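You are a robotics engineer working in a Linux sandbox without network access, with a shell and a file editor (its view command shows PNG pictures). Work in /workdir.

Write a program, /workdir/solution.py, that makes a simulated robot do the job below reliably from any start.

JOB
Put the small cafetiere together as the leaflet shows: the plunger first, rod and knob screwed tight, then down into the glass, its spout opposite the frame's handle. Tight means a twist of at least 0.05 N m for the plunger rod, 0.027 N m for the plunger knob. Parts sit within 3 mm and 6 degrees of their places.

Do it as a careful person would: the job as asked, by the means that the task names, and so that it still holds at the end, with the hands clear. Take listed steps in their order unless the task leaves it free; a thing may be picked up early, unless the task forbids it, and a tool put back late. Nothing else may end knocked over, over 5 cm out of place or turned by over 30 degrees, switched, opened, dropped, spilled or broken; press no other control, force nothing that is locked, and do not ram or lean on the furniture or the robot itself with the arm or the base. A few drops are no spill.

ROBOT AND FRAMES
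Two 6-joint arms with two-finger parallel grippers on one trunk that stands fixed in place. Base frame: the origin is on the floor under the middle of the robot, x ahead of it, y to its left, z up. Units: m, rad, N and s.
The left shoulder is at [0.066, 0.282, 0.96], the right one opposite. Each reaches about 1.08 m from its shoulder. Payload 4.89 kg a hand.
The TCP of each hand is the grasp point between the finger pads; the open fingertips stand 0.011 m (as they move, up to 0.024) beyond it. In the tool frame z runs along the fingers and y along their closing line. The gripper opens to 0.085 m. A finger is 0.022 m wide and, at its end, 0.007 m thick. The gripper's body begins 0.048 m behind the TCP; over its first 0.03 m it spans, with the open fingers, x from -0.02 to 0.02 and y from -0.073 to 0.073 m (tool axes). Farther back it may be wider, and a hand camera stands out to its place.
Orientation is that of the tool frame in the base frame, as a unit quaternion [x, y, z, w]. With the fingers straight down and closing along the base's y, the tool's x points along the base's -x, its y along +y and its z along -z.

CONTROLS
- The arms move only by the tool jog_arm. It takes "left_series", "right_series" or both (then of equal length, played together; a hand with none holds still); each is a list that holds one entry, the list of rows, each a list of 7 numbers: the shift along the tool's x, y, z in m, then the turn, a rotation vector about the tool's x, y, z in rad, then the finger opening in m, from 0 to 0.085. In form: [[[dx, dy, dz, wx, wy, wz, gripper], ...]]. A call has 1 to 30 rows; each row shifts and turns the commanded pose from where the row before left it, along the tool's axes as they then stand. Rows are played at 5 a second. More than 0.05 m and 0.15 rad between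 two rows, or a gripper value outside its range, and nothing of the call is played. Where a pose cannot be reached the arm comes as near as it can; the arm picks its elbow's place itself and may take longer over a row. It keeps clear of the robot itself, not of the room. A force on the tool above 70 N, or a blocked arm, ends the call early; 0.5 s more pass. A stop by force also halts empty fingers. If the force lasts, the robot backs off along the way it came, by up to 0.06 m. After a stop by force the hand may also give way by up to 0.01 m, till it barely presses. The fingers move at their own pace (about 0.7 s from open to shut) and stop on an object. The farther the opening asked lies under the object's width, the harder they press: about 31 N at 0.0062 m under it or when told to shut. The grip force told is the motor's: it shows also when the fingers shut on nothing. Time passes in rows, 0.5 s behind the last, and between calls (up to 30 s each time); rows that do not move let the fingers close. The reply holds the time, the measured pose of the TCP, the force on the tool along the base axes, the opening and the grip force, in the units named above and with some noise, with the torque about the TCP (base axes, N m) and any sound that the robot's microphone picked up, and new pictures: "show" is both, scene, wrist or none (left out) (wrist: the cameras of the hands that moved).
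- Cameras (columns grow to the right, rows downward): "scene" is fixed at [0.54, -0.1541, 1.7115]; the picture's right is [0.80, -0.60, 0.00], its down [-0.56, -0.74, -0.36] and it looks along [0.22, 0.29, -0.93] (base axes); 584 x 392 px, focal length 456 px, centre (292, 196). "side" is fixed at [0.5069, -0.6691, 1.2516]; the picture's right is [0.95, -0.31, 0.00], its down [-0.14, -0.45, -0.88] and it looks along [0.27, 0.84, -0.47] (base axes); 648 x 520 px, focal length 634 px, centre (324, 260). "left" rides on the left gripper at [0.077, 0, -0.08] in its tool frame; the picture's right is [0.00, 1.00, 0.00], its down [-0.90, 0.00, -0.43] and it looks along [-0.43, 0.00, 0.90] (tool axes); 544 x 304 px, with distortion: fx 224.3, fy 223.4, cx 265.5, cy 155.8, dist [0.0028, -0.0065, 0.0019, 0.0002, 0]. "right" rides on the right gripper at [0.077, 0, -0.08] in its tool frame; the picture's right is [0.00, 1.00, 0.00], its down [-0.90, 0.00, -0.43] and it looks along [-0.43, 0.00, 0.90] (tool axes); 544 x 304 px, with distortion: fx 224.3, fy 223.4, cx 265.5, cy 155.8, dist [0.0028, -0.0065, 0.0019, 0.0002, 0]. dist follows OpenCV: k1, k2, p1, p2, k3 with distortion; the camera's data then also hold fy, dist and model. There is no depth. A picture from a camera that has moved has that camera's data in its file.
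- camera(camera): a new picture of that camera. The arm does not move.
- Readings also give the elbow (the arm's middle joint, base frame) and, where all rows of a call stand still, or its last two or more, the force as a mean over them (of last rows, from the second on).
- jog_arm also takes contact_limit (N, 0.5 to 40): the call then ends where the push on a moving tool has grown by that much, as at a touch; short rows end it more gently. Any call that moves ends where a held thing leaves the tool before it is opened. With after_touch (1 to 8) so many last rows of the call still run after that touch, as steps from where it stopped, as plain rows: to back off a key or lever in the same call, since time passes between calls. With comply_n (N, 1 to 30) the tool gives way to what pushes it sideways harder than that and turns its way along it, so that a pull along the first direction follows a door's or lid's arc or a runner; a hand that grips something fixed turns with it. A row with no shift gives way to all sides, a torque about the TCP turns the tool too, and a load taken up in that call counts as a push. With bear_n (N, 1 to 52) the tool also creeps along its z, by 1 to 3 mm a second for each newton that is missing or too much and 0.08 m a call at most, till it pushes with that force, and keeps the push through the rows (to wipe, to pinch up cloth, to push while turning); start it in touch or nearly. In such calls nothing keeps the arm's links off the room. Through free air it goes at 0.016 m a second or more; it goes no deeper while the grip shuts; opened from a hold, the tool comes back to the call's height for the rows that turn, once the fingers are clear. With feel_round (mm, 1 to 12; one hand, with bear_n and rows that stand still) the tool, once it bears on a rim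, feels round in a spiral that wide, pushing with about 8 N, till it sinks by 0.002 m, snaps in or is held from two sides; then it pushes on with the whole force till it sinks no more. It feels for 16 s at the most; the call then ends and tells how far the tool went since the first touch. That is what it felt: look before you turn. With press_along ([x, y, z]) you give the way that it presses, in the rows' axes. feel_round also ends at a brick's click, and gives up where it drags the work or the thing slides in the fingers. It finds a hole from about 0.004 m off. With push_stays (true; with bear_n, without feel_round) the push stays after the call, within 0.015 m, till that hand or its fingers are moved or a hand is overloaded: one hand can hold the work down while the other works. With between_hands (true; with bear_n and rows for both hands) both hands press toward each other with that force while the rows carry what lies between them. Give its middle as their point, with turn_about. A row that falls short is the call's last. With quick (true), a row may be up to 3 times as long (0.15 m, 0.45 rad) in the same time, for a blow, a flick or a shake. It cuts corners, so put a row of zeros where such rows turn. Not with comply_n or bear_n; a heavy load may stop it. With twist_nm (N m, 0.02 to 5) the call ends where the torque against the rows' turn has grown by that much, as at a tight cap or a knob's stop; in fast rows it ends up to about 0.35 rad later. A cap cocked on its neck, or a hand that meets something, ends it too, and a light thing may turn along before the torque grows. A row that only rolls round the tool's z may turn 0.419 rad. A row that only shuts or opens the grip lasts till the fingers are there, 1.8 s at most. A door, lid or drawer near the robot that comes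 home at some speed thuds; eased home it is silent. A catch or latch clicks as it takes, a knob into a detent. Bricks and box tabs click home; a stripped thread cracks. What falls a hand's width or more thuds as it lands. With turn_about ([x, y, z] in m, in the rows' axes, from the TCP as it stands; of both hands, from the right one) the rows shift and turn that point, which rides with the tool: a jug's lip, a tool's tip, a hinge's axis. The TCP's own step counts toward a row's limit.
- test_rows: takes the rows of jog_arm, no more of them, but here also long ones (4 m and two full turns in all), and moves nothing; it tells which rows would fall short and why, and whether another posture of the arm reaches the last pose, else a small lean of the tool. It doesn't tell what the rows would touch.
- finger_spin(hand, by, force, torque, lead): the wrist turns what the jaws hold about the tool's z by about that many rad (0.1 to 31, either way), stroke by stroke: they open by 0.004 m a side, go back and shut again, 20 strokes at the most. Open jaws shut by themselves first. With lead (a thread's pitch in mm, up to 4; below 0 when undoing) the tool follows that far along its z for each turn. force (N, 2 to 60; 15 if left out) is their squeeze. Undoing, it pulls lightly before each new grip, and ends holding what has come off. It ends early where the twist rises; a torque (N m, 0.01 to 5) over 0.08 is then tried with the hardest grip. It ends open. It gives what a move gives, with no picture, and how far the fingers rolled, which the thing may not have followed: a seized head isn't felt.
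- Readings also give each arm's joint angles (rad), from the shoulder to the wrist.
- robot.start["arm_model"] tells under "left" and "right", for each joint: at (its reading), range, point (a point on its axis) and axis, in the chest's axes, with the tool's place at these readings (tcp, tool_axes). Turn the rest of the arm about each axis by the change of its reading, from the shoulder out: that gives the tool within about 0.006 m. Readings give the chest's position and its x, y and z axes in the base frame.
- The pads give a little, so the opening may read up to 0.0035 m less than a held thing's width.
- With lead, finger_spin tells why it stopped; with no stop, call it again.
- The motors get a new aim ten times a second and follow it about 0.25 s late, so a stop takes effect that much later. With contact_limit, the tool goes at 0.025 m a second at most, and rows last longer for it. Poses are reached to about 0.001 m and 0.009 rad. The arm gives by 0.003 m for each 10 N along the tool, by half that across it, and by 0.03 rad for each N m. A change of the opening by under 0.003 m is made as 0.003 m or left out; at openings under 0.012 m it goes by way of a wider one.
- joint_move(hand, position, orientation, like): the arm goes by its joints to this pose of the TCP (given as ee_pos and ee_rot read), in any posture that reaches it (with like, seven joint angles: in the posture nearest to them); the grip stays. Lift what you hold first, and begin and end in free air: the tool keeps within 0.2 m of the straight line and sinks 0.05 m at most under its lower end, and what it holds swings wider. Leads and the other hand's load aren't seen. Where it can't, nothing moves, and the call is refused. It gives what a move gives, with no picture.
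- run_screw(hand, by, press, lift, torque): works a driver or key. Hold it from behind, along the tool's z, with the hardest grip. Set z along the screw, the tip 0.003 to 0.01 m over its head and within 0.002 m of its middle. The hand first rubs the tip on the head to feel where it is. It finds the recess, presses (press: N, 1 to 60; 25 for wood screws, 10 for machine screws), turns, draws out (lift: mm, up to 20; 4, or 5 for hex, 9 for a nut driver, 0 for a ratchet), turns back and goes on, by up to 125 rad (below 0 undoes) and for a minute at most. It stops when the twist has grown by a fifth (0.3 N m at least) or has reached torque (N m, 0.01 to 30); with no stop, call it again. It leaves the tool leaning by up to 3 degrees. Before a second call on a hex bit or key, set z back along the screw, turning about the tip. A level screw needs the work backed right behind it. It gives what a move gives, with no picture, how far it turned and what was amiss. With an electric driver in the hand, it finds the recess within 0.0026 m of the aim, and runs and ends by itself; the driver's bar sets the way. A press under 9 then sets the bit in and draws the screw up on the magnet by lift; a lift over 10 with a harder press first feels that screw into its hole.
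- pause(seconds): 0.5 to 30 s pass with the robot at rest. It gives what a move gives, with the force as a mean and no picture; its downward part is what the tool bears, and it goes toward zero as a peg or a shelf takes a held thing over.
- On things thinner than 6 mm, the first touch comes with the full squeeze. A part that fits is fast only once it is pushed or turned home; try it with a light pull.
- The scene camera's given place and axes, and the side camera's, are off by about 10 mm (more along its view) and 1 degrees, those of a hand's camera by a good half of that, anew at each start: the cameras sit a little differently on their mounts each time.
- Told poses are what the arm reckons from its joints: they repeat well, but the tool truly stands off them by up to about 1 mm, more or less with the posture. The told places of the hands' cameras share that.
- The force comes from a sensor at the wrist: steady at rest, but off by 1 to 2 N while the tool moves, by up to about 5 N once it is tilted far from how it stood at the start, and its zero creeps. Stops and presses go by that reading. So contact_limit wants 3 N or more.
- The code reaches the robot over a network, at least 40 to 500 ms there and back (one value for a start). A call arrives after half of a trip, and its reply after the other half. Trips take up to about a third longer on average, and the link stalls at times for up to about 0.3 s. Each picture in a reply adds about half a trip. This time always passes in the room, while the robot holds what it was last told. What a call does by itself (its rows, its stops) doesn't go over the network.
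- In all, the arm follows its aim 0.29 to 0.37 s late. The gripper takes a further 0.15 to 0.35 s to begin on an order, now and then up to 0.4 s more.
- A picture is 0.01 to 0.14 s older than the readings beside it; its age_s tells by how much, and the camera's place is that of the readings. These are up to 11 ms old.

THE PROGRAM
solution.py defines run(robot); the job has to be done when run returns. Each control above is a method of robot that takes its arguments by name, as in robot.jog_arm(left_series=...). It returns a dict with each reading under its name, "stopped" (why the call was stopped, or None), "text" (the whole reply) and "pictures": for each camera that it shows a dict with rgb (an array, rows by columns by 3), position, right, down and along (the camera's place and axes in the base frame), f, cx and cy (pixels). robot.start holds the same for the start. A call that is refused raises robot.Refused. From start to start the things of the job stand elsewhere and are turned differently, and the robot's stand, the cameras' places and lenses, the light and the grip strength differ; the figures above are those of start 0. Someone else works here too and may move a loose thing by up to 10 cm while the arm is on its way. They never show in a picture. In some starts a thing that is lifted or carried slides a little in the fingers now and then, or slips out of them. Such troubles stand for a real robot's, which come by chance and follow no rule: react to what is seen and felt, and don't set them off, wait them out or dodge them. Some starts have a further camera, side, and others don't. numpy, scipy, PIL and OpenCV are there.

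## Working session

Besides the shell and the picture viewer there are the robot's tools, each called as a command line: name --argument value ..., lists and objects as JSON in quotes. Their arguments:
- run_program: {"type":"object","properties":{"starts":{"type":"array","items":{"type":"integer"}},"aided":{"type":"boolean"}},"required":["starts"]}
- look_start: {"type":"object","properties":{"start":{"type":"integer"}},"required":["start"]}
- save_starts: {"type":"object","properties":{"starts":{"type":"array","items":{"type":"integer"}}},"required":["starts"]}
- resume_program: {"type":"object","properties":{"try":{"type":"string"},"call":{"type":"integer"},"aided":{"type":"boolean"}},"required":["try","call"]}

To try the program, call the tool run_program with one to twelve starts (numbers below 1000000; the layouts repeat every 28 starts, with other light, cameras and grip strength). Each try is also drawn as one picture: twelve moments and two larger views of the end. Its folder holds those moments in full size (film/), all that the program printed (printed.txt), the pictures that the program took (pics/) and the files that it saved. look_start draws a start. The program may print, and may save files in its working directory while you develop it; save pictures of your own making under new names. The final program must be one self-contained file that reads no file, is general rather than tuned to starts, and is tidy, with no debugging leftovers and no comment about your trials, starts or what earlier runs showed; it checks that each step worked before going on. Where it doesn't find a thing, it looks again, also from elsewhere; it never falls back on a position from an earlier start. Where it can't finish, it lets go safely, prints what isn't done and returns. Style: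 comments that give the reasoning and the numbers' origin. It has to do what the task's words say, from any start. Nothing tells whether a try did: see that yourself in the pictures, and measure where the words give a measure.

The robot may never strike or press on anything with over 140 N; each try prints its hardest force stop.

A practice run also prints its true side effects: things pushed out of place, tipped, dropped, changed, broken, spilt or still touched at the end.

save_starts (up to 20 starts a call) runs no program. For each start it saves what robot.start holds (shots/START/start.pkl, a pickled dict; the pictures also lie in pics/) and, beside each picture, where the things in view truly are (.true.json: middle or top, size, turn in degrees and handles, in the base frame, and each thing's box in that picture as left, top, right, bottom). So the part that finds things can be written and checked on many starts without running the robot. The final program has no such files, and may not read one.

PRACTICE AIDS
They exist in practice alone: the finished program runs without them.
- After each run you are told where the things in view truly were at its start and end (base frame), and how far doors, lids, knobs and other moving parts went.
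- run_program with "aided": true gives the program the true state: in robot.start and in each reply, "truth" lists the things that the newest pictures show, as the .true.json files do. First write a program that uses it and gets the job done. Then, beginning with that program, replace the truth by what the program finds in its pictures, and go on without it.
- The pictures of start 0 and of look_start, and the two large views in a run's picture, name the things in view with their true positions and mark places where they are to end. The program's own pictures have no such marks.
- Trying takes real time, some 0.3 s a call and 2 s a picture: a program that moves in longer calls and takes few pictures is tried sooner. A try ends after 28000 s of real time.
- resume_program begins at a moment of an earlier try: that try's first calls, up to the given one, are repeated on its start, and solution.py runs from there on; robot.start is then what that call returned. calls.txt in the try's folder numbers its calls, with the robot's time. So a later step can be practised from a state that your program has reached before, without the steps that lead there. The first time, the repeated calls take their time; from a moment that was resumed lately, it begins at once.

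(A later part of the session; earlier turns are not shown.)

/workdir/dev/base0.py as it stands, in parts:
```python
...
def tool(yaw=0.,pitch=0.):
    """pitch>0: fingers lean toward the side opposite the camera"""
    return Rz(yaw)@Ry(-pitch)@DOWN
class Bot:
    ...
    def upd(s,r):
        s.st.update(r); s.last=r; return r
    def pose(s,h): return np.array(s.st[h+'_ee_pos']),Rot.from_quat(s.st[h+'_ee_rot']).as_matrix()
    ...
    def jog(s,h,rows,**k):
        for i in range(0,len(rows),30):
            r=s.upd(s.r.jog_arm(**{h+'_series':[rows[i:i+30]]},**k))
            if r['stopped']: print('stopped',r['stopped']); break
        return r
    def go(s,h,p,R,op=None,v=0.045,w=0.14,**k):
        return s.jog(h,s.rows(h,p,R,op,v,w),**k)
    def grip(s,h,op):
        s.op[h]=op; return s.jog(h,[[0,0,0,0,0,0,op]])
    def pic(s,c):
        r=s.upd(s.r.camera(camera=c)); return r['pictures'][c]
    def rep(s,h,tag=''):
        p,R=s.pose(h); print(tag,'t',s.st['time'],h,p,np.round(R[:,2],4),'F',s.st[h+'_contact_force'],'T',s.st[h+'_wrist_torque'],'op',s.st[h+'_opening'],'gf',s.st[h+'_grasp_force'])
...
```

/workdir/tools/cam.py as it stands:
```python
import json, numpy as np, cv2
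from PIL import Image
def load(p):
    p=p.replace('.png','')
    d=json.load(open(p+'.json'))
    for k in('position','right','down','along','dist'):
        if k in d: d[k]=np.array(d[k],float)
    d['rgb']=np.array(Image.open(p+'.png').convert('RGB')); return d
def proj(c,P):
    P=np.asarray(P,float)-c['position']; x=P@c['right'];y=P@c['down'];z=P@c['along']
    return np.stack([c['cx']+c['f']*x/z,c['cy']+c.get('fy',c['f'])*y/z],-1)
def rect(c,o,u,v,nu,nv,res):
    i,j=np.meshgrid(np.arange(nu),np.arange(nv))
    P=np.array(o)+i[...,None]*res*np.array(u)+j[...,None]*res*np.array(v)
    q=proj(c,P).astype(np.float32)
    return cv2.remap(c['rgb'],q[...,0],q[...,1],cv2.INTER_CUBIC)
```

View /workdir/view/a.png

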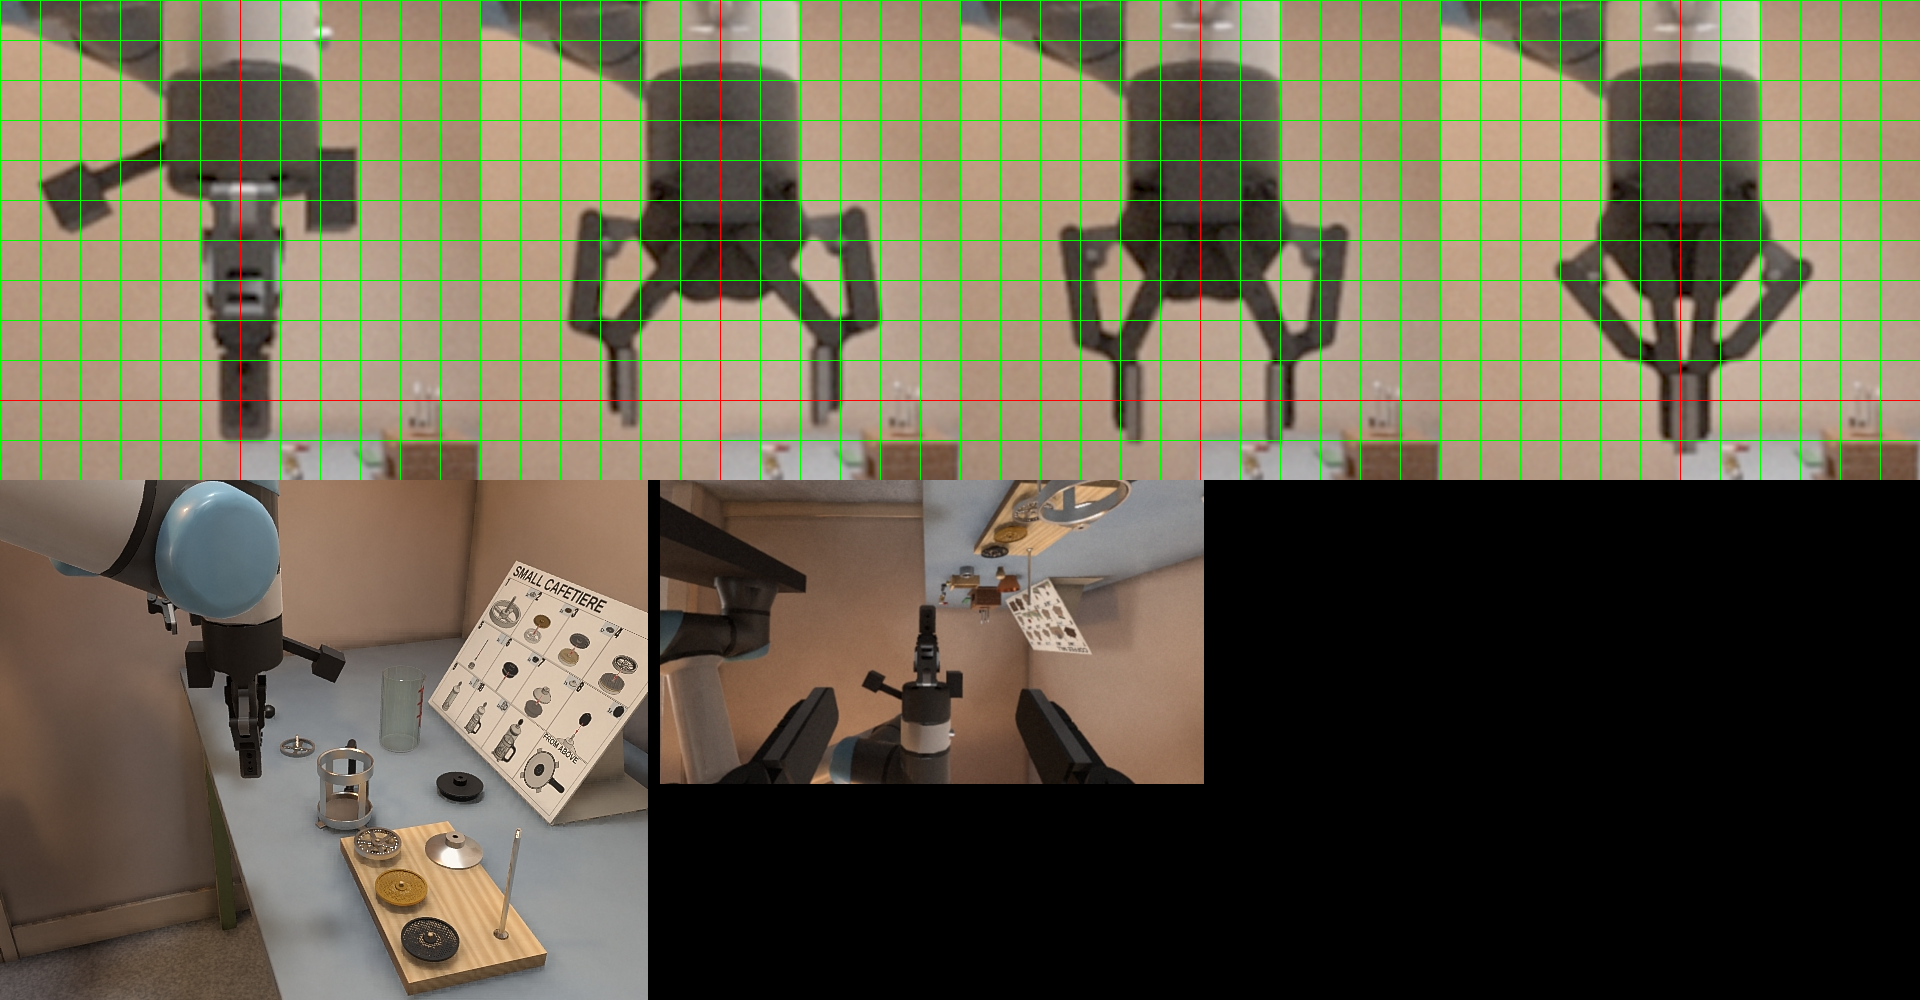

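```bash
cd /workdir
cat >> dev/base0.py <<'E'
T0=time.time()
def TT(b,name):
    for t in b.st['truth']:
        if t['name']==name: return t
def show(b,*names):
    print('   ',[(t['name'][:8],t['centre'],t['yaw'],t['tilt'],t['foot_top_z']) for t in b.st['truth'] if t['name'] in names],'wall',round(time.time()-T0))
def tip(op): return float(np.interp(op,[0,.02,.04,.06,.07,.085],[.0239,.0242,.0226,.0188,.016,.0109]))
E
cat > dev/e3.py <<'E'
def run(robot):
    b=Bot(robot); h='right'
    c=np.array(TT(b,'cross plate')['centre'][:2])
    yaw=np.radians(-30); R=tool(yaw)
    for name,off in(('fine filter',0.0015),('coarse filter',0.0),('spiral plate',0.0)):
        p=np.array(TT(b,name)['centre'][:2])
        b.go(h,[*p,0.93],R,0.069); b.go(h,[*p,0.82],R); b.pic(h)
        b.go(h,[*p,0.765+tip(0.059)],R); b.pic(h)
        b.grip(h,0.052); b.rep(h,'grip'); show(b,name)
        b.go(h,[*p,0.83],R); b.rep(h,'lift'); b.pic(h); show(b,name)
        b.go(h,[*c,0.83],R); b.pic(h)
        b.go(h,[c[0]+off,c[1],0.79],R); b.pic(h); show(b,name,'cross plate')
        b.go(h,[c[0]+off,c[1],0.762],R,v=0.002,contact_limit=3); b.rep(h,'down'); b.pic(h); show(b,name,'cross plate')
        if b.pose(h)[0][2]>0.778:
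            b.go(h,[*c,0.79],R); b.go(h,[*c,0.762],R,v=0.002,contact_limit=3); b.rep(h,'down'); show(b,name,'cross plate')
        b.grip(h,0.069); b.go(h,[*c,0.80],R); b.pic(h); show(b,name,'cross plate')
        b.go(h,[*c,0.93],R)
    p=np.array(TT(b,'plunger rod')['centre'][:2])
    b.go(h,[*p,0.93],R,0.03); b.pic(h)
    b.go(h,[*p,0.87],R); b.pic(h); b.grip(h,0.0); b.rep(h,'grip rod'); b.pic(h)
    b.go(h,[*p,0.92],R); b.rep(h,'lift'); b.pic(h); show(b,'plunger rod')
    b.go(h,[*c,0.92],R); b.pic(h)
    b.go(h,[*c,0.90],R); b.pic(h); show(b,'plunger rod','cross plate')
    b.go(h,[*c,0.87],R,v=0.002,contact_limit=3); b.rep(h,'down'); b.pic(h); show(b,'plunger rod','cross plate')
    b.pic('side')
E
cat dev/base0.py dev/e3.py > solution.py
```

```text
(no output)
```

run_program --starts '[7]' --aided true

```text
start 7: the program ran to its end; ended at 91 s after 71 calls; force stops 0; side effects: press rod is still touched; picture: runs/006_start7/film.png
truly, at the start (base frame, m): cafetiere frame middle [0.832, 0.212, 0.785], turned -69.0 degrees; cafetiere glass middle [0.786, 0.407, 0.805], turned 44.0 degrees; cross plate middle [0.686, 0.099, 0.753], turned -105.0 degrees; fine filter middle [0.793, -0.108, 0.769], turned 60.0 degrees; coarse filter middle [0.751, -0.179, 0.769], turned 60.0 degrees; spiral plate middle [0.835, -0.038, 0.771], turned 60.0 degrees; lid strainer middle [0.634, -0.014, 0.752], turned 88.0 degrees; domed lid middle [0.648, -0.186, 0.752], turned -89.0 degrees; plunger rod middle [0.819, -0.222, 0.818], turned 60.0 degrees; plunger knob middle [0.691, 0.264, 0.751], turned 63.0 degrees; ring burr middle [0.72, -0.39, 0.752], turned 90.0 degrees; grounds drawer middle [0.721, -0.49, 0.76], turned -90.0 degrees
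truly, at the end (base frame, m): cafetiere frame middle [0.832, 0.212, 0.785], turned -69.0 degrees; cafetiere glass middle [0.786, 0.407, 0.805], turned 44.0 degrees; cross plate middle [0.686, 0.099, 0.753], turned -105.0 degrees; fine filter middle [0.685, 0.099, 0.747], turned 60.0 degrees; coarse filter middle [0.686, 0.099, 0.75], turned 51.0 degrees; spiral plate middle [0.686, 0.099, 0.755], turned 59.0 degrees; lid strainer middle [0.634, -0.014, 0.752], turned 88.0 degrees; domed lid middle [0.648, -0.186, 0.752], turned -89.0 degrees; plunger rod middle [0.686, 0.099, 0.837], turned 60.0 degrees; plunger knob middle [0.691, 0.264, 0.751], turned 63.0 degrees; drying rack middle [0.825, -0.128, 0.758], turned -120.0 degrees
ow lies on the row's line, as far along as the tool got
down t 45.7 right [0.6866 0.0989 0.7691] [-0.0025 -0.0014 -1.    ] F [-0.4, 0.0, 1.2] T [0.01, -0.06, 0.05] op 0.0583 gf 34.1
    [('cross pl', [0.687, 0.099, 0.753], -105.0, 0, [0.74, 0.767]), ('coarse f', [0.687, 0.098, 0.756], 53.0, 1, [0.753, 0.758])] wall 192
    [('cross pl', [0.687, 0.099, 0.753], -105.0, 0, [0.74, 0.767]), ('coarse f', [0.687, 0.098, 0.75], 51.0, 0, [0.749, 0.752])] wall 200
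grip t 58.9 right [ 0.8337 -0.0385  0.7843] [-0.003  -0.0033 -1.    ] F [0.1, 0.5, 0.1] T [-0.08, 0.01, 0.01] op 0.0588 gf 36.0
    [('spiral p', [0.834, -0.039, 0.771], 59.0, 0, [0.768, 0.774])] wall 220
lift t 60.2 right [ 0.8339 -0.0384  0.8296] [-9.0e-04  4.4e-03 -1.0e+00] F [-0.1, 0.2, -0.4] T [-0.05, -0.01, 0.0] op 0.0588 gf 36.1
    [('spiral p', [0.834, -0.038, 0.816], 60.0, 0, [0.813, 0.82])] wall 226
    [('cross pl', [0.687, 0.099, 0.753], -105.0, 0, [0.74, 0.767]), ('spiral p', [0.686, 0.099, 0.777], 59.0, 0, [0.773, 0.78])] wall 237
stopped stopped in row 13 (right hand): the force on the tool changed by as much as was asked; the commanded pose now lies on the row's line, as far along as the tool got
down t 68.2 right [0.6862 0.0989 0.7709] [ 0.001   0.0039 -1.    ] F [0.0, 0.2, 0.5] T [-0.02, -0.01, -0.01] op 0.0588 gf 36.1
    [('cross pl', [0.686, 0.099, 0.753], -105.0, 0, [0.74, 0.767]), ('spiral p', [0.686, 0.099, 0.758], 59.0, 0, [0.754, 0.761])] wall 253
    [('cross pl', [0.686, 0.099, 0.753], -105.0, 0, [0.74, 0.767]), ('spiral p', [0.686, 0.099, 0.755], 59.0, 0, [0.752, 0.758])] wall 268
grip rod t 80.1 right [ 0.8193 -0.2227  0.8701] [ 0.0028 -0.0049 -1.    ] F [0.0, -0.2, 0.1] T [0.01, 0.01, 0.03] op 0.006 gf 35.1
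lift t 81.9 right [ 0.8192 -0.2227  0.9203] [-0.0033  0.003  -1.    ] F [0.1, -0.3, -1.0] T [0.05, 0.02, -0.02] op 0.006 gf 34.8
    [('plunger ', [0.818, -0.222, 0.869], 60.0, 1, [0.794, 0.943])] wall 294
    [('cross pl', [0.686, 0.099, 0.753], -105.0, 0, [0.74, 0.767]), ('plunger ', [0.686, 0.099, 0.848], 60.0, 0, [0.774, 0.923])] wall 306
stopped stopped in row 8 (right hand): the force on the tool changed by as much as was asked; the commanded pose now lies on the row's line, as far along as the tool got
down t 89.5 right [0.6865 0.0987 0.8889] [-5.0e-04 -1.9e-03 -1.0e+00] F [-0.1, -0.2, 0.7] T [0.0, -0.01, 0.03] op 0.006 gf 35.0
    [('cross pl', [0.686, 0.099, 0.753], -105.0, 0, [0.74, 0.767]), ('plunger ', [0.686, 0.099, 0.837], 60.0, 0, [0.763, 0.912])] wall 318
```

```bash
cd /workdir; D=$(ls -d runs/* | tail -1); head -c 4500 $D/printed.txt | cut -c1-220; ls $D/pics/*.png | xargs -n1 basename | tr '\n' ' '; tail -2 $D/calls.txt
```

```text
grip t 8.7 right [ 0.7931 -0.108   0.7845] [-0.0039  0.001  -1.    ] F [-0.2, 0.1, 0.7] T [-0.03, -0.02, 0.01] op 0.0588 gf 35.9
    [('fine fil', [0.793, -0.108, 0.77], 60.0, 0, [0.768, 0.771])] wall 33
lift t 10.1 right [ 0.793  -0.1081  0.8293] [ 0.0058 -0.0016 -1.    ] F [-0.1, -0.2, 0.1] T [0.02, 0.01, 0.01] op 0.0588 gf 35.7
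    [('fine fil', [0.793, -0.108, 0.814], 60.0, 1, [0.812, 0.816])] wall 45
    [('cross pl', [0.686, 0.099, 0.753], -105.0, 0, [0.74, 0.767]), ('fine fil', [0.687, 0.098, 0.775], 60.0, 1, [0.773, 0.777])] wall 70
stopped stopped in row 7 (right hand): the force on the tool changed by as much as was asked; the commanded pose now lies on the row's line, as far along as the tool got
down t 16.9 right [0.6871 0.0988 0.7821] [ 0.001   0.0039 -1.    ] F [-0.1, -0.1, 0.1] T [0.02, -0.02, 0.02] op 0.0588 gf 36.0
    [('cross pl', [0.687, 0.099, 0.753], -105.0, 0, [0.74, 0.767]), ('fine fil', [0.687, 0.099, 0.767], 60.0, 1, [0.765, 0.769])] wall 85
stopped stopped in row 15 (right hand): the force on the tool changed by as much as was asked; the commanded pose now lies on the row's line, as far along as the tool got
down t 22.6 right [0.6863 0.0992 0.7654] [ 0.003   0.0033 -1.    ] F [0.0, 0.0, 0.5] T [-0.02, 0.04, 0.01] op 0.0588 gf 35.7
    [('cross pl', [0.687, 0.099, 0.753], -105.0, 0, [0.74, 0.767]), ('fine fil', [0.686, 0.099, 0.751], 59.0, 1, [0.749, 0.752])] wall 113
    [('cross pl', [0.687, 0.099, 0.753], -105.0, 0, [0.74, 0.767]), ('fine fil', [0.686, 0.099, 0.747], 59.0, 0, [0.746, 0.749])] wall 125
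grip t 35.9 right [ 0.7506 -0.1794  0.7843] [ 0.003   0.0033 -1.    ] F [-0.6, 0.0, 0.2] T [0.0, -0.08, 0.03] op 0.0588 gf 35.7
    [('coarse f', [0.751, -0.18, 0.77], 60.0, 1, [0.768, 0.771])] wall 153
lift t 37.3 right [ 0.7508 -0.1786  0.8295] [-0.0054 -0.0047 -1.    ] F [0.1, -0.4, 0.0] T [0.05, 0.02, -0.01] op 0.0588 gf 35.8
    [('coarse f', [0.751, -0.179, 0.815], 60.0, 1, [0.813, 0.817])] wall 161
    [('cross pl', [0.687, 0.099, 0.753], -105.0, 0, [0.74, 0.767]), ('coarse f', [0.687, 0.098, 0.777], 53.0, 1, [0.775, 0.779])] wall 178
stopped stopped in row 14 (right hand): the force on the tool changed by as much as was asked; the commanded pose now lies on the row's line, as far along as the tool got
down t 45.7 right [0.6866 0.0989 0.7691] [-0.0025 -0.0014 -1.    ] F [-0.4, 0.0, 1.2] T [0.01, -0.06, 0.05] op 0.0583 gf 34.1
    [('cross pl', [0.687, 0.099, 0.753], -105.0, 0, [0.74, 0.767]), ('coarse f', [0.687, 0.098, 0.756], 53.0, 1, [0.753, 0.758])] wall 192
    [('cross pl', [0.687, 0.099, 0.753], -105.0, 0, [0.74, 0.767]), ('coarse f', [0.687, 0.098, 0.75], 51.0, 0, [0.749, 0.752])] wall 200
grip t 58.9 right [ 0.8337 -0.0385  0.7843] [-0.003  -0.0033 -1.    ] F [0.1, 0.5, 0.1] T [-0.08, 0.01, 0.01] op 0.0588 gf 36.0
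    [('spiral p', [0.834, -0.039, 0.771], 59.0, 0, [0.768, 0.774])] wall 220
lift t 60.2 right [ 0.8339 -0.0384  0.8296] [-9.0e-04  4.4e-03 -1.0e+00] F [-0.1, 0.2, -0.4] T [-0.05, -0.01, 0.0] op 0.0588 gf 36.1
    [('spiral p', [0.834, -0.038, 0.816], 60.0, 0, [0.813, 0.82])] wall 226
    [('cross pl', [0.687, 0.099, 0.753], -105.0, 0, [0.74, 0.767]), ('spiral p', [0.686, 0.099, 0.777], 59.0, 0, [0.773, 0.78])] wall 237
stopped stopped in row 13 (right hand): the force on the tool changed by as much as was asked; the commanded pose now lies on the row's line, as far along as the tool got
down t 68.2 right [0.6862 0.0989 0.7709] [ 0.001   0.0039 -1.    ] F [0.0, 0.2, 0.5] T [-0.02, -0.01, -0.01] op 0.0588 gf 36.1
    [('cross pl', [0.686, 0.099, 0.753], -105.0, 0, [0.74, 0.767]), ('spiral p', [0.686, 0.099, 0.758], 59.0, 0, [0.754, 0.761])] wall 253
    [('cross pl', [0.686, 0.099, 0.753], -105.0, 0, [0.74, 0.767]), ('spiral p', [0.686, 0.099, 0.755], 59.0, 0, [0.752, 0.758])] wall 268
grip rod t 80.1 right [ 0.8193 -0.2227  0.8701] [ 0.0028 -0.0049 -1.    ] F [0.0, -0.2, 0.1] T [0.01, 0.01, 0.03] op 0.006 gf 35.1
lift t 81.9 right [ 0.8192 -0.2227  0.9203] [-0.0033  0.003  -1.    ] F [0.1, -0.3, -1.0] T [0.05, 0.02, -0.02] op 0.006 gf 34.8
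    [('plunger ', [0.818, -0.222, 0.869], 60.0, 1, [0.794, 0.943])] wall 294
    [('cross pl', [0.686, 0.099, 0.753], -105.0, 0, [0.74, 0.767]), ('plunger ', [0.686, 0.099, 0.848], 60.0, 0, [0.774, 0.923])] wall 306
stopped stopped in row 8 (right hand): the force on the tool changed by as much as was asked; the commanded pose now lies on the row's line, as far along as the tool got
down t 89.5 right [0.6865 0.0987 0.8889] [-5.0e-
000_left.png 000_right.png 000_scene.png 000_side.png 003_right.png 006_right.png 009_right.png 012_right.png 014_right.png 016_right.png 023_right.png 028_right.png 030_right.png 034_right.png 036_right.png 039_right.png 041_right.png 045_right.png 050_right.png 052_right.png 056_right.png 058_right.png 061_right.png 063_right.png 067_right.png 071_right.png 073_right.png 075_right.png 078_right.png 080_right.png 082_right.png 085_right.png 086_side.png 70 89.8 s camera
71 90.2 s camera
```

```bash
cd /workdir
P=runs/006_start7/pics; python3 - <<'E'
from PIL import Image, ImageDraw
P='runs/006_start7/pics/'
ns='006 009 014 023 039 045 061 067 071 075 082 085'.split()
M=Image.new('RGB',(4*440,3*400))
for k,n in enumerate(ns):
    im=Image.open(P+n+'_right.png').convert('RGB').crop((155,104,375,304)).resize((440,400),Image.LANCZOS); ImageDraw.Draw(im).text((3,3),n,fill=(255,255,0)); M.paste(im,((k%4)*440,(k//4)*400))
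M.save('view/a.png')
E
```

```text
(no output)
```

View /workdir/view/a.png

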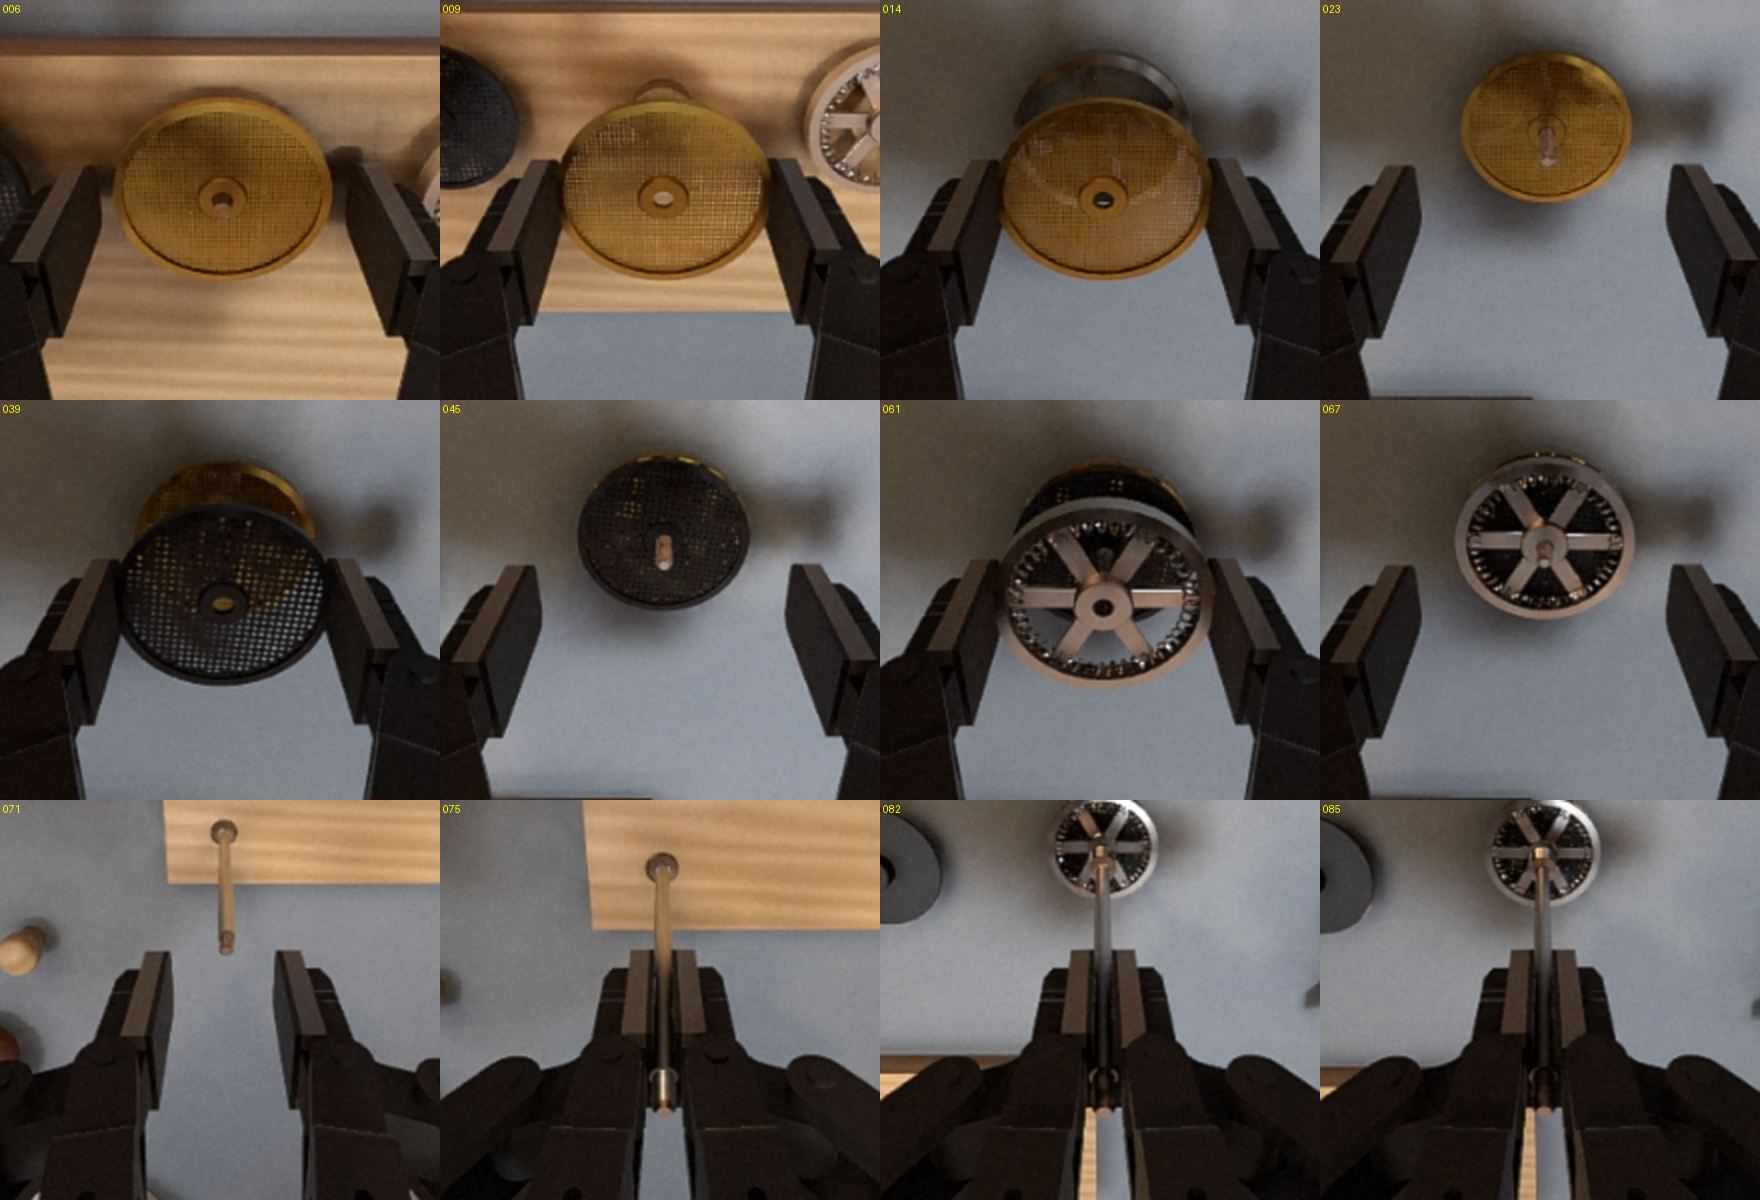

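```bash
cd /workdir; cat > dev/e4.py <<'E'
def run(robot):
    b=Bot(robot); h='right'; b.op[h]=0.0
    def st(tag):
        print(tag,'t',b.st['time'],b.st[h+'_ee_pos'],'q7',b.st[h+'_joint angles'][6],'F',b.st[h+'_contact_force'],'Tz',b.st[h+'_wrist_torque'][2],'op',b.st[h+'_opening'],b.last['stopped'])
        print('    ',[(t['name'][:5],t['centre'],t['yaw'],t['tilt']) for t in b.st['truth'] if t['name'] in('plunger rod','cross plate','spiral plate')],round(time.time()-T0))
    b.upd(robot.pause(seconds=1)); st('start')
    b.jog(h,[[0,0,0,0,0,0,0.]]*3,bear_n=6); st('bear'); print(b.last['text'].split('chest axes')[1])
    b.jog(h,[[0,0,0,0,0,-0.4,0.]]*5,bear_n=6); st('back')
    for k in range(3):
        b.jog(h,[[0,0,0,0,0,0.4,0.]]*4,bear_n=6,twist_nm=0.1); st('fwd')
    b.jog(h,[[0,0,0,0,0,0,0.014]]); st('open')
    b.jog(h,[[0,0,0,0,0,-0.41,0.014]]*6); st('return')
    for k in range(2):
        r=b.upd(robot.finger_spin(hand=h,by=12,force=20,torque=0.07,lead=1.0)); st('spin'); print({k:v for k,v in r.items() if k not in robot.start and k!='truth'})
E
cat dev/base0.py dev/e4.py > solution.py
```

```text
(no output)
```

resume_program --try "runs/006_start7" --call 71 --aided true

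```text
start 7: the program ran to its end; ended at 200 s after 10 calls; force stops 0; side effects: none; picture: runs/007_start7/film.png
truly, at the start (base frame, m): cafetiere frame middle [0.832, 0.212, 0.785], turned -69.0 degrees; cafetiere glass middle [0.786, 0.407, 0.805], turned 44.0 degrees; cross plate middle [0.686, 0.099, 0.753], turned -105.0 degrees; fine filter middle [0.793, -0.108, 0.769], turned 60.0 degrees; coarse filter middle [0.751, -0.179, 0.769], turned 60.0 degrees; spiral plate middle [0.835, -0.038, 0.771], turned 60.0 degrees; lid strainer middle [0.634, -0.014, 0.752], turned 88.0 degrees; domed lid middle [0.648, -0.186, 0.752], turned -89.0 degrees; plunger rod middle [0.819, -0.222, 0.818], turned 60.0 degrees; plunger knob middle [0.691, 0.264, 0.751], turned 63.0 degrees; ring burr middle [0.72, -0.39, 0.752], turned 90.0 degrees; grounds drawer middle [0.721, -0.49, 0.76], turned -90.0 degrees
truly, at the end (base frame, m): cafetiere frame middle [0.832, 0.212, 0.785], turned -69.0 degrees; cafetiere glass middle [0.786, 0.407, 0.805], turned 44.0 degrees; cross plate middle [0.688, 0.097, 0.753], turned 173.0 degrees; fine filter middle [0.688, 0.097, 0.747], turned -21.0 degrees; coarse filter middle [0.688, 0.097, 0.75], turned -30.0 degrees; spiral plate middle [0.688, 0.097, 0.755], turned -21.0 degrees; lid strainer middle [0.634, -0.014, 0.752], turned 88.0 degrees; domed lid middle [0.648, -0.186, 0.752], turned -89.0 degrees; plunger rod middle [0.688, 0.097, 0.835], turned -10.0 degrees; plunger knob middle [0.691, 0.264, 0.751], turned 63.0 degrees; drying rack middle [0.825, -0.128, 0.758], turned -120.0 degrees
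099, 0.753], -105.0, 0), ('spira', [0.686, 0.099, 0.755], 59.0, 0), ('plung', [0.686, 0.099, 0.837], 60.0, 0)] 412
bear t 93.8 [0.6868, 0.0992, 0.8887] q7 1.052 F [-0.6, -0.7, 7.4] Tz 0.03 op 0.006 None
     [('cross', [0.686, 0.099, 0.753], -105.0, 0), ('spira', [0.686, 0.099, 0.755], 59.0, 0), ('plung', [0.686, 0.099, 0.837], 60.0, 0)] 424
: [[1.0, 0.0, 0.0002], [0.0, 1.0, 0.0], [-0.0002, 0.0, 1.0]]
back t 95.9 [0.6867, 0.0992, 0.8885] q7 -0.948 F [0.8, -0.1, 4.5] Tz -0.04 op 0.006 None
     [('cross', [0.687, 0.098, 0.753], -12.0, 0), ('spira', [0.686, 0.098, 0.755], 153.0, 0), ('plung', [0.687, 0.098, 0.837], 156.0, 0)] 442
fwd t 97.8 [0.6869, 0.0987, 0.8884] q7 0.646 F [1.2, -2.1, 7.1] Tz 0.0 op 0.006 None
     [('cross', [0.687, 0.098, 0.753], -12.0, 0), ('spira', [0.686, 0.098, 0.755], 153.0, 0), ('plung', [0.687, 0.099, 0.837], 65.0, 0)] 462
fwd t 99.7 [0.6867, 0.0991, 0.8882] q7 2.243 F [-0.1, 0.2, 4.3] Tz 0.03 op 0.006 None
     [('cross', [0.687, 0.099, 0.753], -12.0, 0), ('spira', [0.686, 0.099, 0.755], 153.0, 0), ('plung', [0.687, 0.099, 0.837], -26.0, 0)] 479
fwd t 101.3 [0.6865, 0.0986, 0.8879] q7 3.061 F [-1.1, -0.4, 5.1] Tz 0.01 op 0.006 None
     [('cross', [0.687, 0.099, 0.753], -12.0, 0), ('spira', [0.687, 0.099, 0.755], 153.0, 0), ('plung', [0.687, 0.099, 0.837], -73.0, 0)] 496
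open t 103.3 [0.6864, 0.0985, 0.8879] q7 3.063 F [-0.4, 0.2, 0.1] Tz 0.01 op 0.0139 None
     [('cross', [0.687, 0.099, 0.753], -12.0, 0), ('spira', [0.687, 0.099, 0.755], 153.0, 0), ('plung', [0.687, 0.099, 0.837], -73.0, 0)] 509
return t 105.5 [0.6866, 0.0987, 0.8844] q7 0.607 F [-0.1, 0.3, -0.7] Tz 0.0 op 0.0139 None
     [('cross', [0.687, 0.099, 0.753], -12.0, 0), ('spira', [0.687, 0.099, 0.755], 153.0, 0), ('plung', [0.687, 0.099, 0.837], -73.0, 0)] 514
spin t 157.4 [0.6871, 0.0983, 0.8832] q7 0.047 F [-0.5, 0.0, 0.1] Tz 0.02 op 0.0127 None
     [('cross', [0.687, 0.098, 0.753], 109.0, 0), ('spira', [0.687, 0.098, 0.755], -86.0, 0), ('plung', [0.687, 0.098, 0.836], -43.0, 0)] 794
{'left_mean force': [-0.36, -0.13, -0.07], 'right_mean force': [-0.18, -0.09, 0.05], 'fingers rolled': 12.008, 'strokes': 6}
spin t 200.1 [0.6878, 0.0975, 0.8828] q7 2.623 F [-0.1, -0.1, -0.1] Tz 0.02 op 0.0127 None
     [('cross', [0.688, 0.097, 0.753], 173.0, 0), ('spira', [0.688, 0.097, 0.755], -21.0, 0), ('plung', [0.688, 0.097, 0.835], -10.0, 0)] 1027
{'left_mean force': [-0.65, -0.29, -0.12], 'right_mean force': [-0.11, -0.24, -0.15], 'fingers rolled': 12.008, 'strokes': 5}
```

```bash
cd /workdir; D=$(ls -d runs/* | tail -1); head -c 2500 $D/printed.txt | cut -c1-320
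```

```text
start t 92.2 [0.6866, 0.0991, 0.8888] q7 1.052 F [-0.1, -0.7, -0.3] Tz 0.03 op 0.006 None
     [('cross', [0.686, 0.099, 0.753], -105.0, 0), ('spira', [0.686, 0.099, 0.755], 59.0, 0), ('plung', [0.686, 0.099, 0.837], 60.0, 0)] 412
bear t 93.8 [0.6868, 0.0992, 0.8887] q7 1.052 F [-0.6, -0.7, 7.4] Tz 0.03 op 0.006 None
     [('cross', [0.686, 0.099, 0.753], -105.0, 0), ('spira', [0.686, 0.099, 0.755], 59.0, 0), ('plung', [0.686, 0.099, 0.837], 60.0, 0)] 424
: [[1.0, 0.0, 0.0002], [0.0, 1.0, 0.0], [-0.0002, 0.0, 1.0]]
back t 95.9 [0.6867, 0.0992, 0.8885] q7 -0.948 F [0.8, -0.1, 4.5] Tz -0.04 op 0.006 None
     [('cross', [0.687, 0.098, 0.753], -12.0, 0), ('spira', [0.686, 0.098, 0.755], 153.0, 0), ('plung', [0.687, 0.098, 0.837], 156.0, 0)] 442
fwd t 97.8 [0.6869, 0.0987, 0.8884] q7 0.646 F [1.2, -2.1, 7.1] Tz 0.0 op 0.006 None
     [('cross', [0.687, 0.098, 0.753], -12.0, 0), ('spira', [0.686, 0.098, 0.755], 153.0, 0), ('plung', [0.687, 0.099, 0.837], 65.0, 0)] 462
fwd t 99.7 [0.6867, 0.0991, 0.8882] q7 2.243 F [-0.1, 0.2, 4.3] Tz 0.03 op 0.006 None
     [('cross', [0.687, 0.099, 0.753], -12.0, 0), ('spira', [0.686, 0.099, 0.755], 153.0, 0), ('plung', [0.687, 0.099, 0.837], -26.0, 0)] 479
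fwd t 101.3 [0.6865, 0.0986, 0.8879] q7 3.061 F [-1.1, -0.4, 5.1] Tz 0.01 op 0.006 None
     [('cross', [0.687, 0.099, 0.753], -12.0, 0), ('spira', [0.687, 0.099, 0.755], 153.0, 0), ('plung', [0.687, 0.099, 0.837], -73.0, 0)] 496
open t 103.3 [0.6864, 0.0985, 0.8879] q7 3.063 F [-0.4, 0.2, 0.1] Tz 0.01 op 0.0139 None
     [('cross', [0.687, 0.099, 0.753], -12.0, 0), ('spira', [0.687, 0.099, 0.755], 153.0, 0), ('plung', [0.687, 0.099, 0.837], -73.0, 0)] 509
return t 105.5 [0.6866, 0.0987, 0.8844] q7 0.607 F [-0.1, 0.3, -0.7] Tz 0.0 op 0.0139 None
     [('cross', [0.687, 0.099, 0.753], -12.0, 0), ('spira', [0.687, 0.099, 0.755], 153.0, 0), ('plung', [0.687, 0.099, 0.837], -73.0, 0)] 514
spin t 157.4 [0.6871, 0.0983, 0.8832] q7 0.047 F [-0.5, 0.0, 0.1] Tz 0.02 op 0.0127 None
     [('cross', [0.687, 0.098, 0.753], 109.0, 0), ('spira', [0.687, 0.098, 0.755], -86.0, 0), ('plung', [0.687, 0.098, 0.836], -43.0, 0)] 794
{'left_mean force': [-0.36, -0.13, -0.07], 'right_mean force': [-0.18, -0.09, 0.05], 'fingers rolled': 12.008, 'strokes': 6}
spin t 200.1 [0.6878, 0.0975, 0.8828] q7 2.623 F [-0.1, -0.1, -0.1] Tz 0.02 op 0.0127 None
     [('cross', [0.688, 0.097, 0.753], 173.0, 0), ('spira', [0.688, 0.097, 0.755], -21.0, 0), ('plung', [0.688, 0.097, 0.835], -10.0, 0)] 1027
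{'left_mea
```

```bash
cd /workdir
python3 - <<'E'
import sys; sys.path.insert(0,'tools')
from cam import *
def prof(f,xy,w,z0,z1,res=0.0002):
    c=load(f); d=np.array([*xy,0])-c['position']; d[2]=0; d/=np.linalg.norm(d); u=np.array([d[1],-d[0],0])
    im=rect(c,np.array([*xy,z1])-u*w/2,u,[0,0,-1],int(w/res),int((z1-z0)/res),res)
    im=(255*(im/255.)**0.7).astype(np.uint8)
    for k in range(0,im.shape[1],50): im[:,k]=im[:,k]//2+np.array([0,127,0],np.uint8)
    for k in range(0,im.shape[0],50): im[k]=im[k]//2+np.array([0,127,0],np.uint8)
    return im
import pickle
L=[]
for s in range(28):
    c=load(f'shots/{s}/pics/000_side'); th={t['name']:t for t in json.load(open(f'shots/{s}/pics/000_side.true.json'))['things']}
    for n in('domed lid','lid strainer','plunger knob'):
        if n in th:
            v=np.array(th[n]['centre'])-c['position']; r=np.linalg.norm(v); L.append((n,round(r/c['f']*1000,2),round(np.degrees(np.arcsin(-v[2]/r))),s,th[n]['centre']))
rows=[]
for n in('domed lid','lid strainer','plunger knob'):
    l=sorted([x for x in L if x[0]==n],key=lambda x:x[1]*(1+x[2]/40))[:3]; print(l)
    rows.append(np.hstack([prof(f'shots/{x[3]}/pics/000_side',x[4][:2],0.12,0.71,0.79) for x in l]))
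Image.fromarray(np.vstack(rows)).save('view/a.png')
E
```

```text
[('domed lid', np.float64(0.99), 28, 27, [0.853, -0.262, 0.752]), ('domed lid', np.float64(1.04), 29, 22, [0.656, -0.127, 0.752]), ('domed lid', np.float64(1.09), 27, 15, [0.695, -0.063, 0.752])]
[('lid strainer', np.float64(1.2), 25, 22, [0.9, -0.248, 0.752]), ('lid strainer', np.float64(1.07), 33, 3, [0.65, -0.134, 0.752]), ('lid strainer', np.float64(1.15), 30, 12, [0.68, -0.147, 0.752])]
[('plunger knob', np.float64(1.3), 26, 12, [0.728, -0.01, 0.751]), ('plunger knob', np.float64(1.56), 18, 15, [0.799, 0.277, 0.751]), ('plunger knob', np.float64(1.65), 18, 22, [0.8, 0.358, 0.751])]
```

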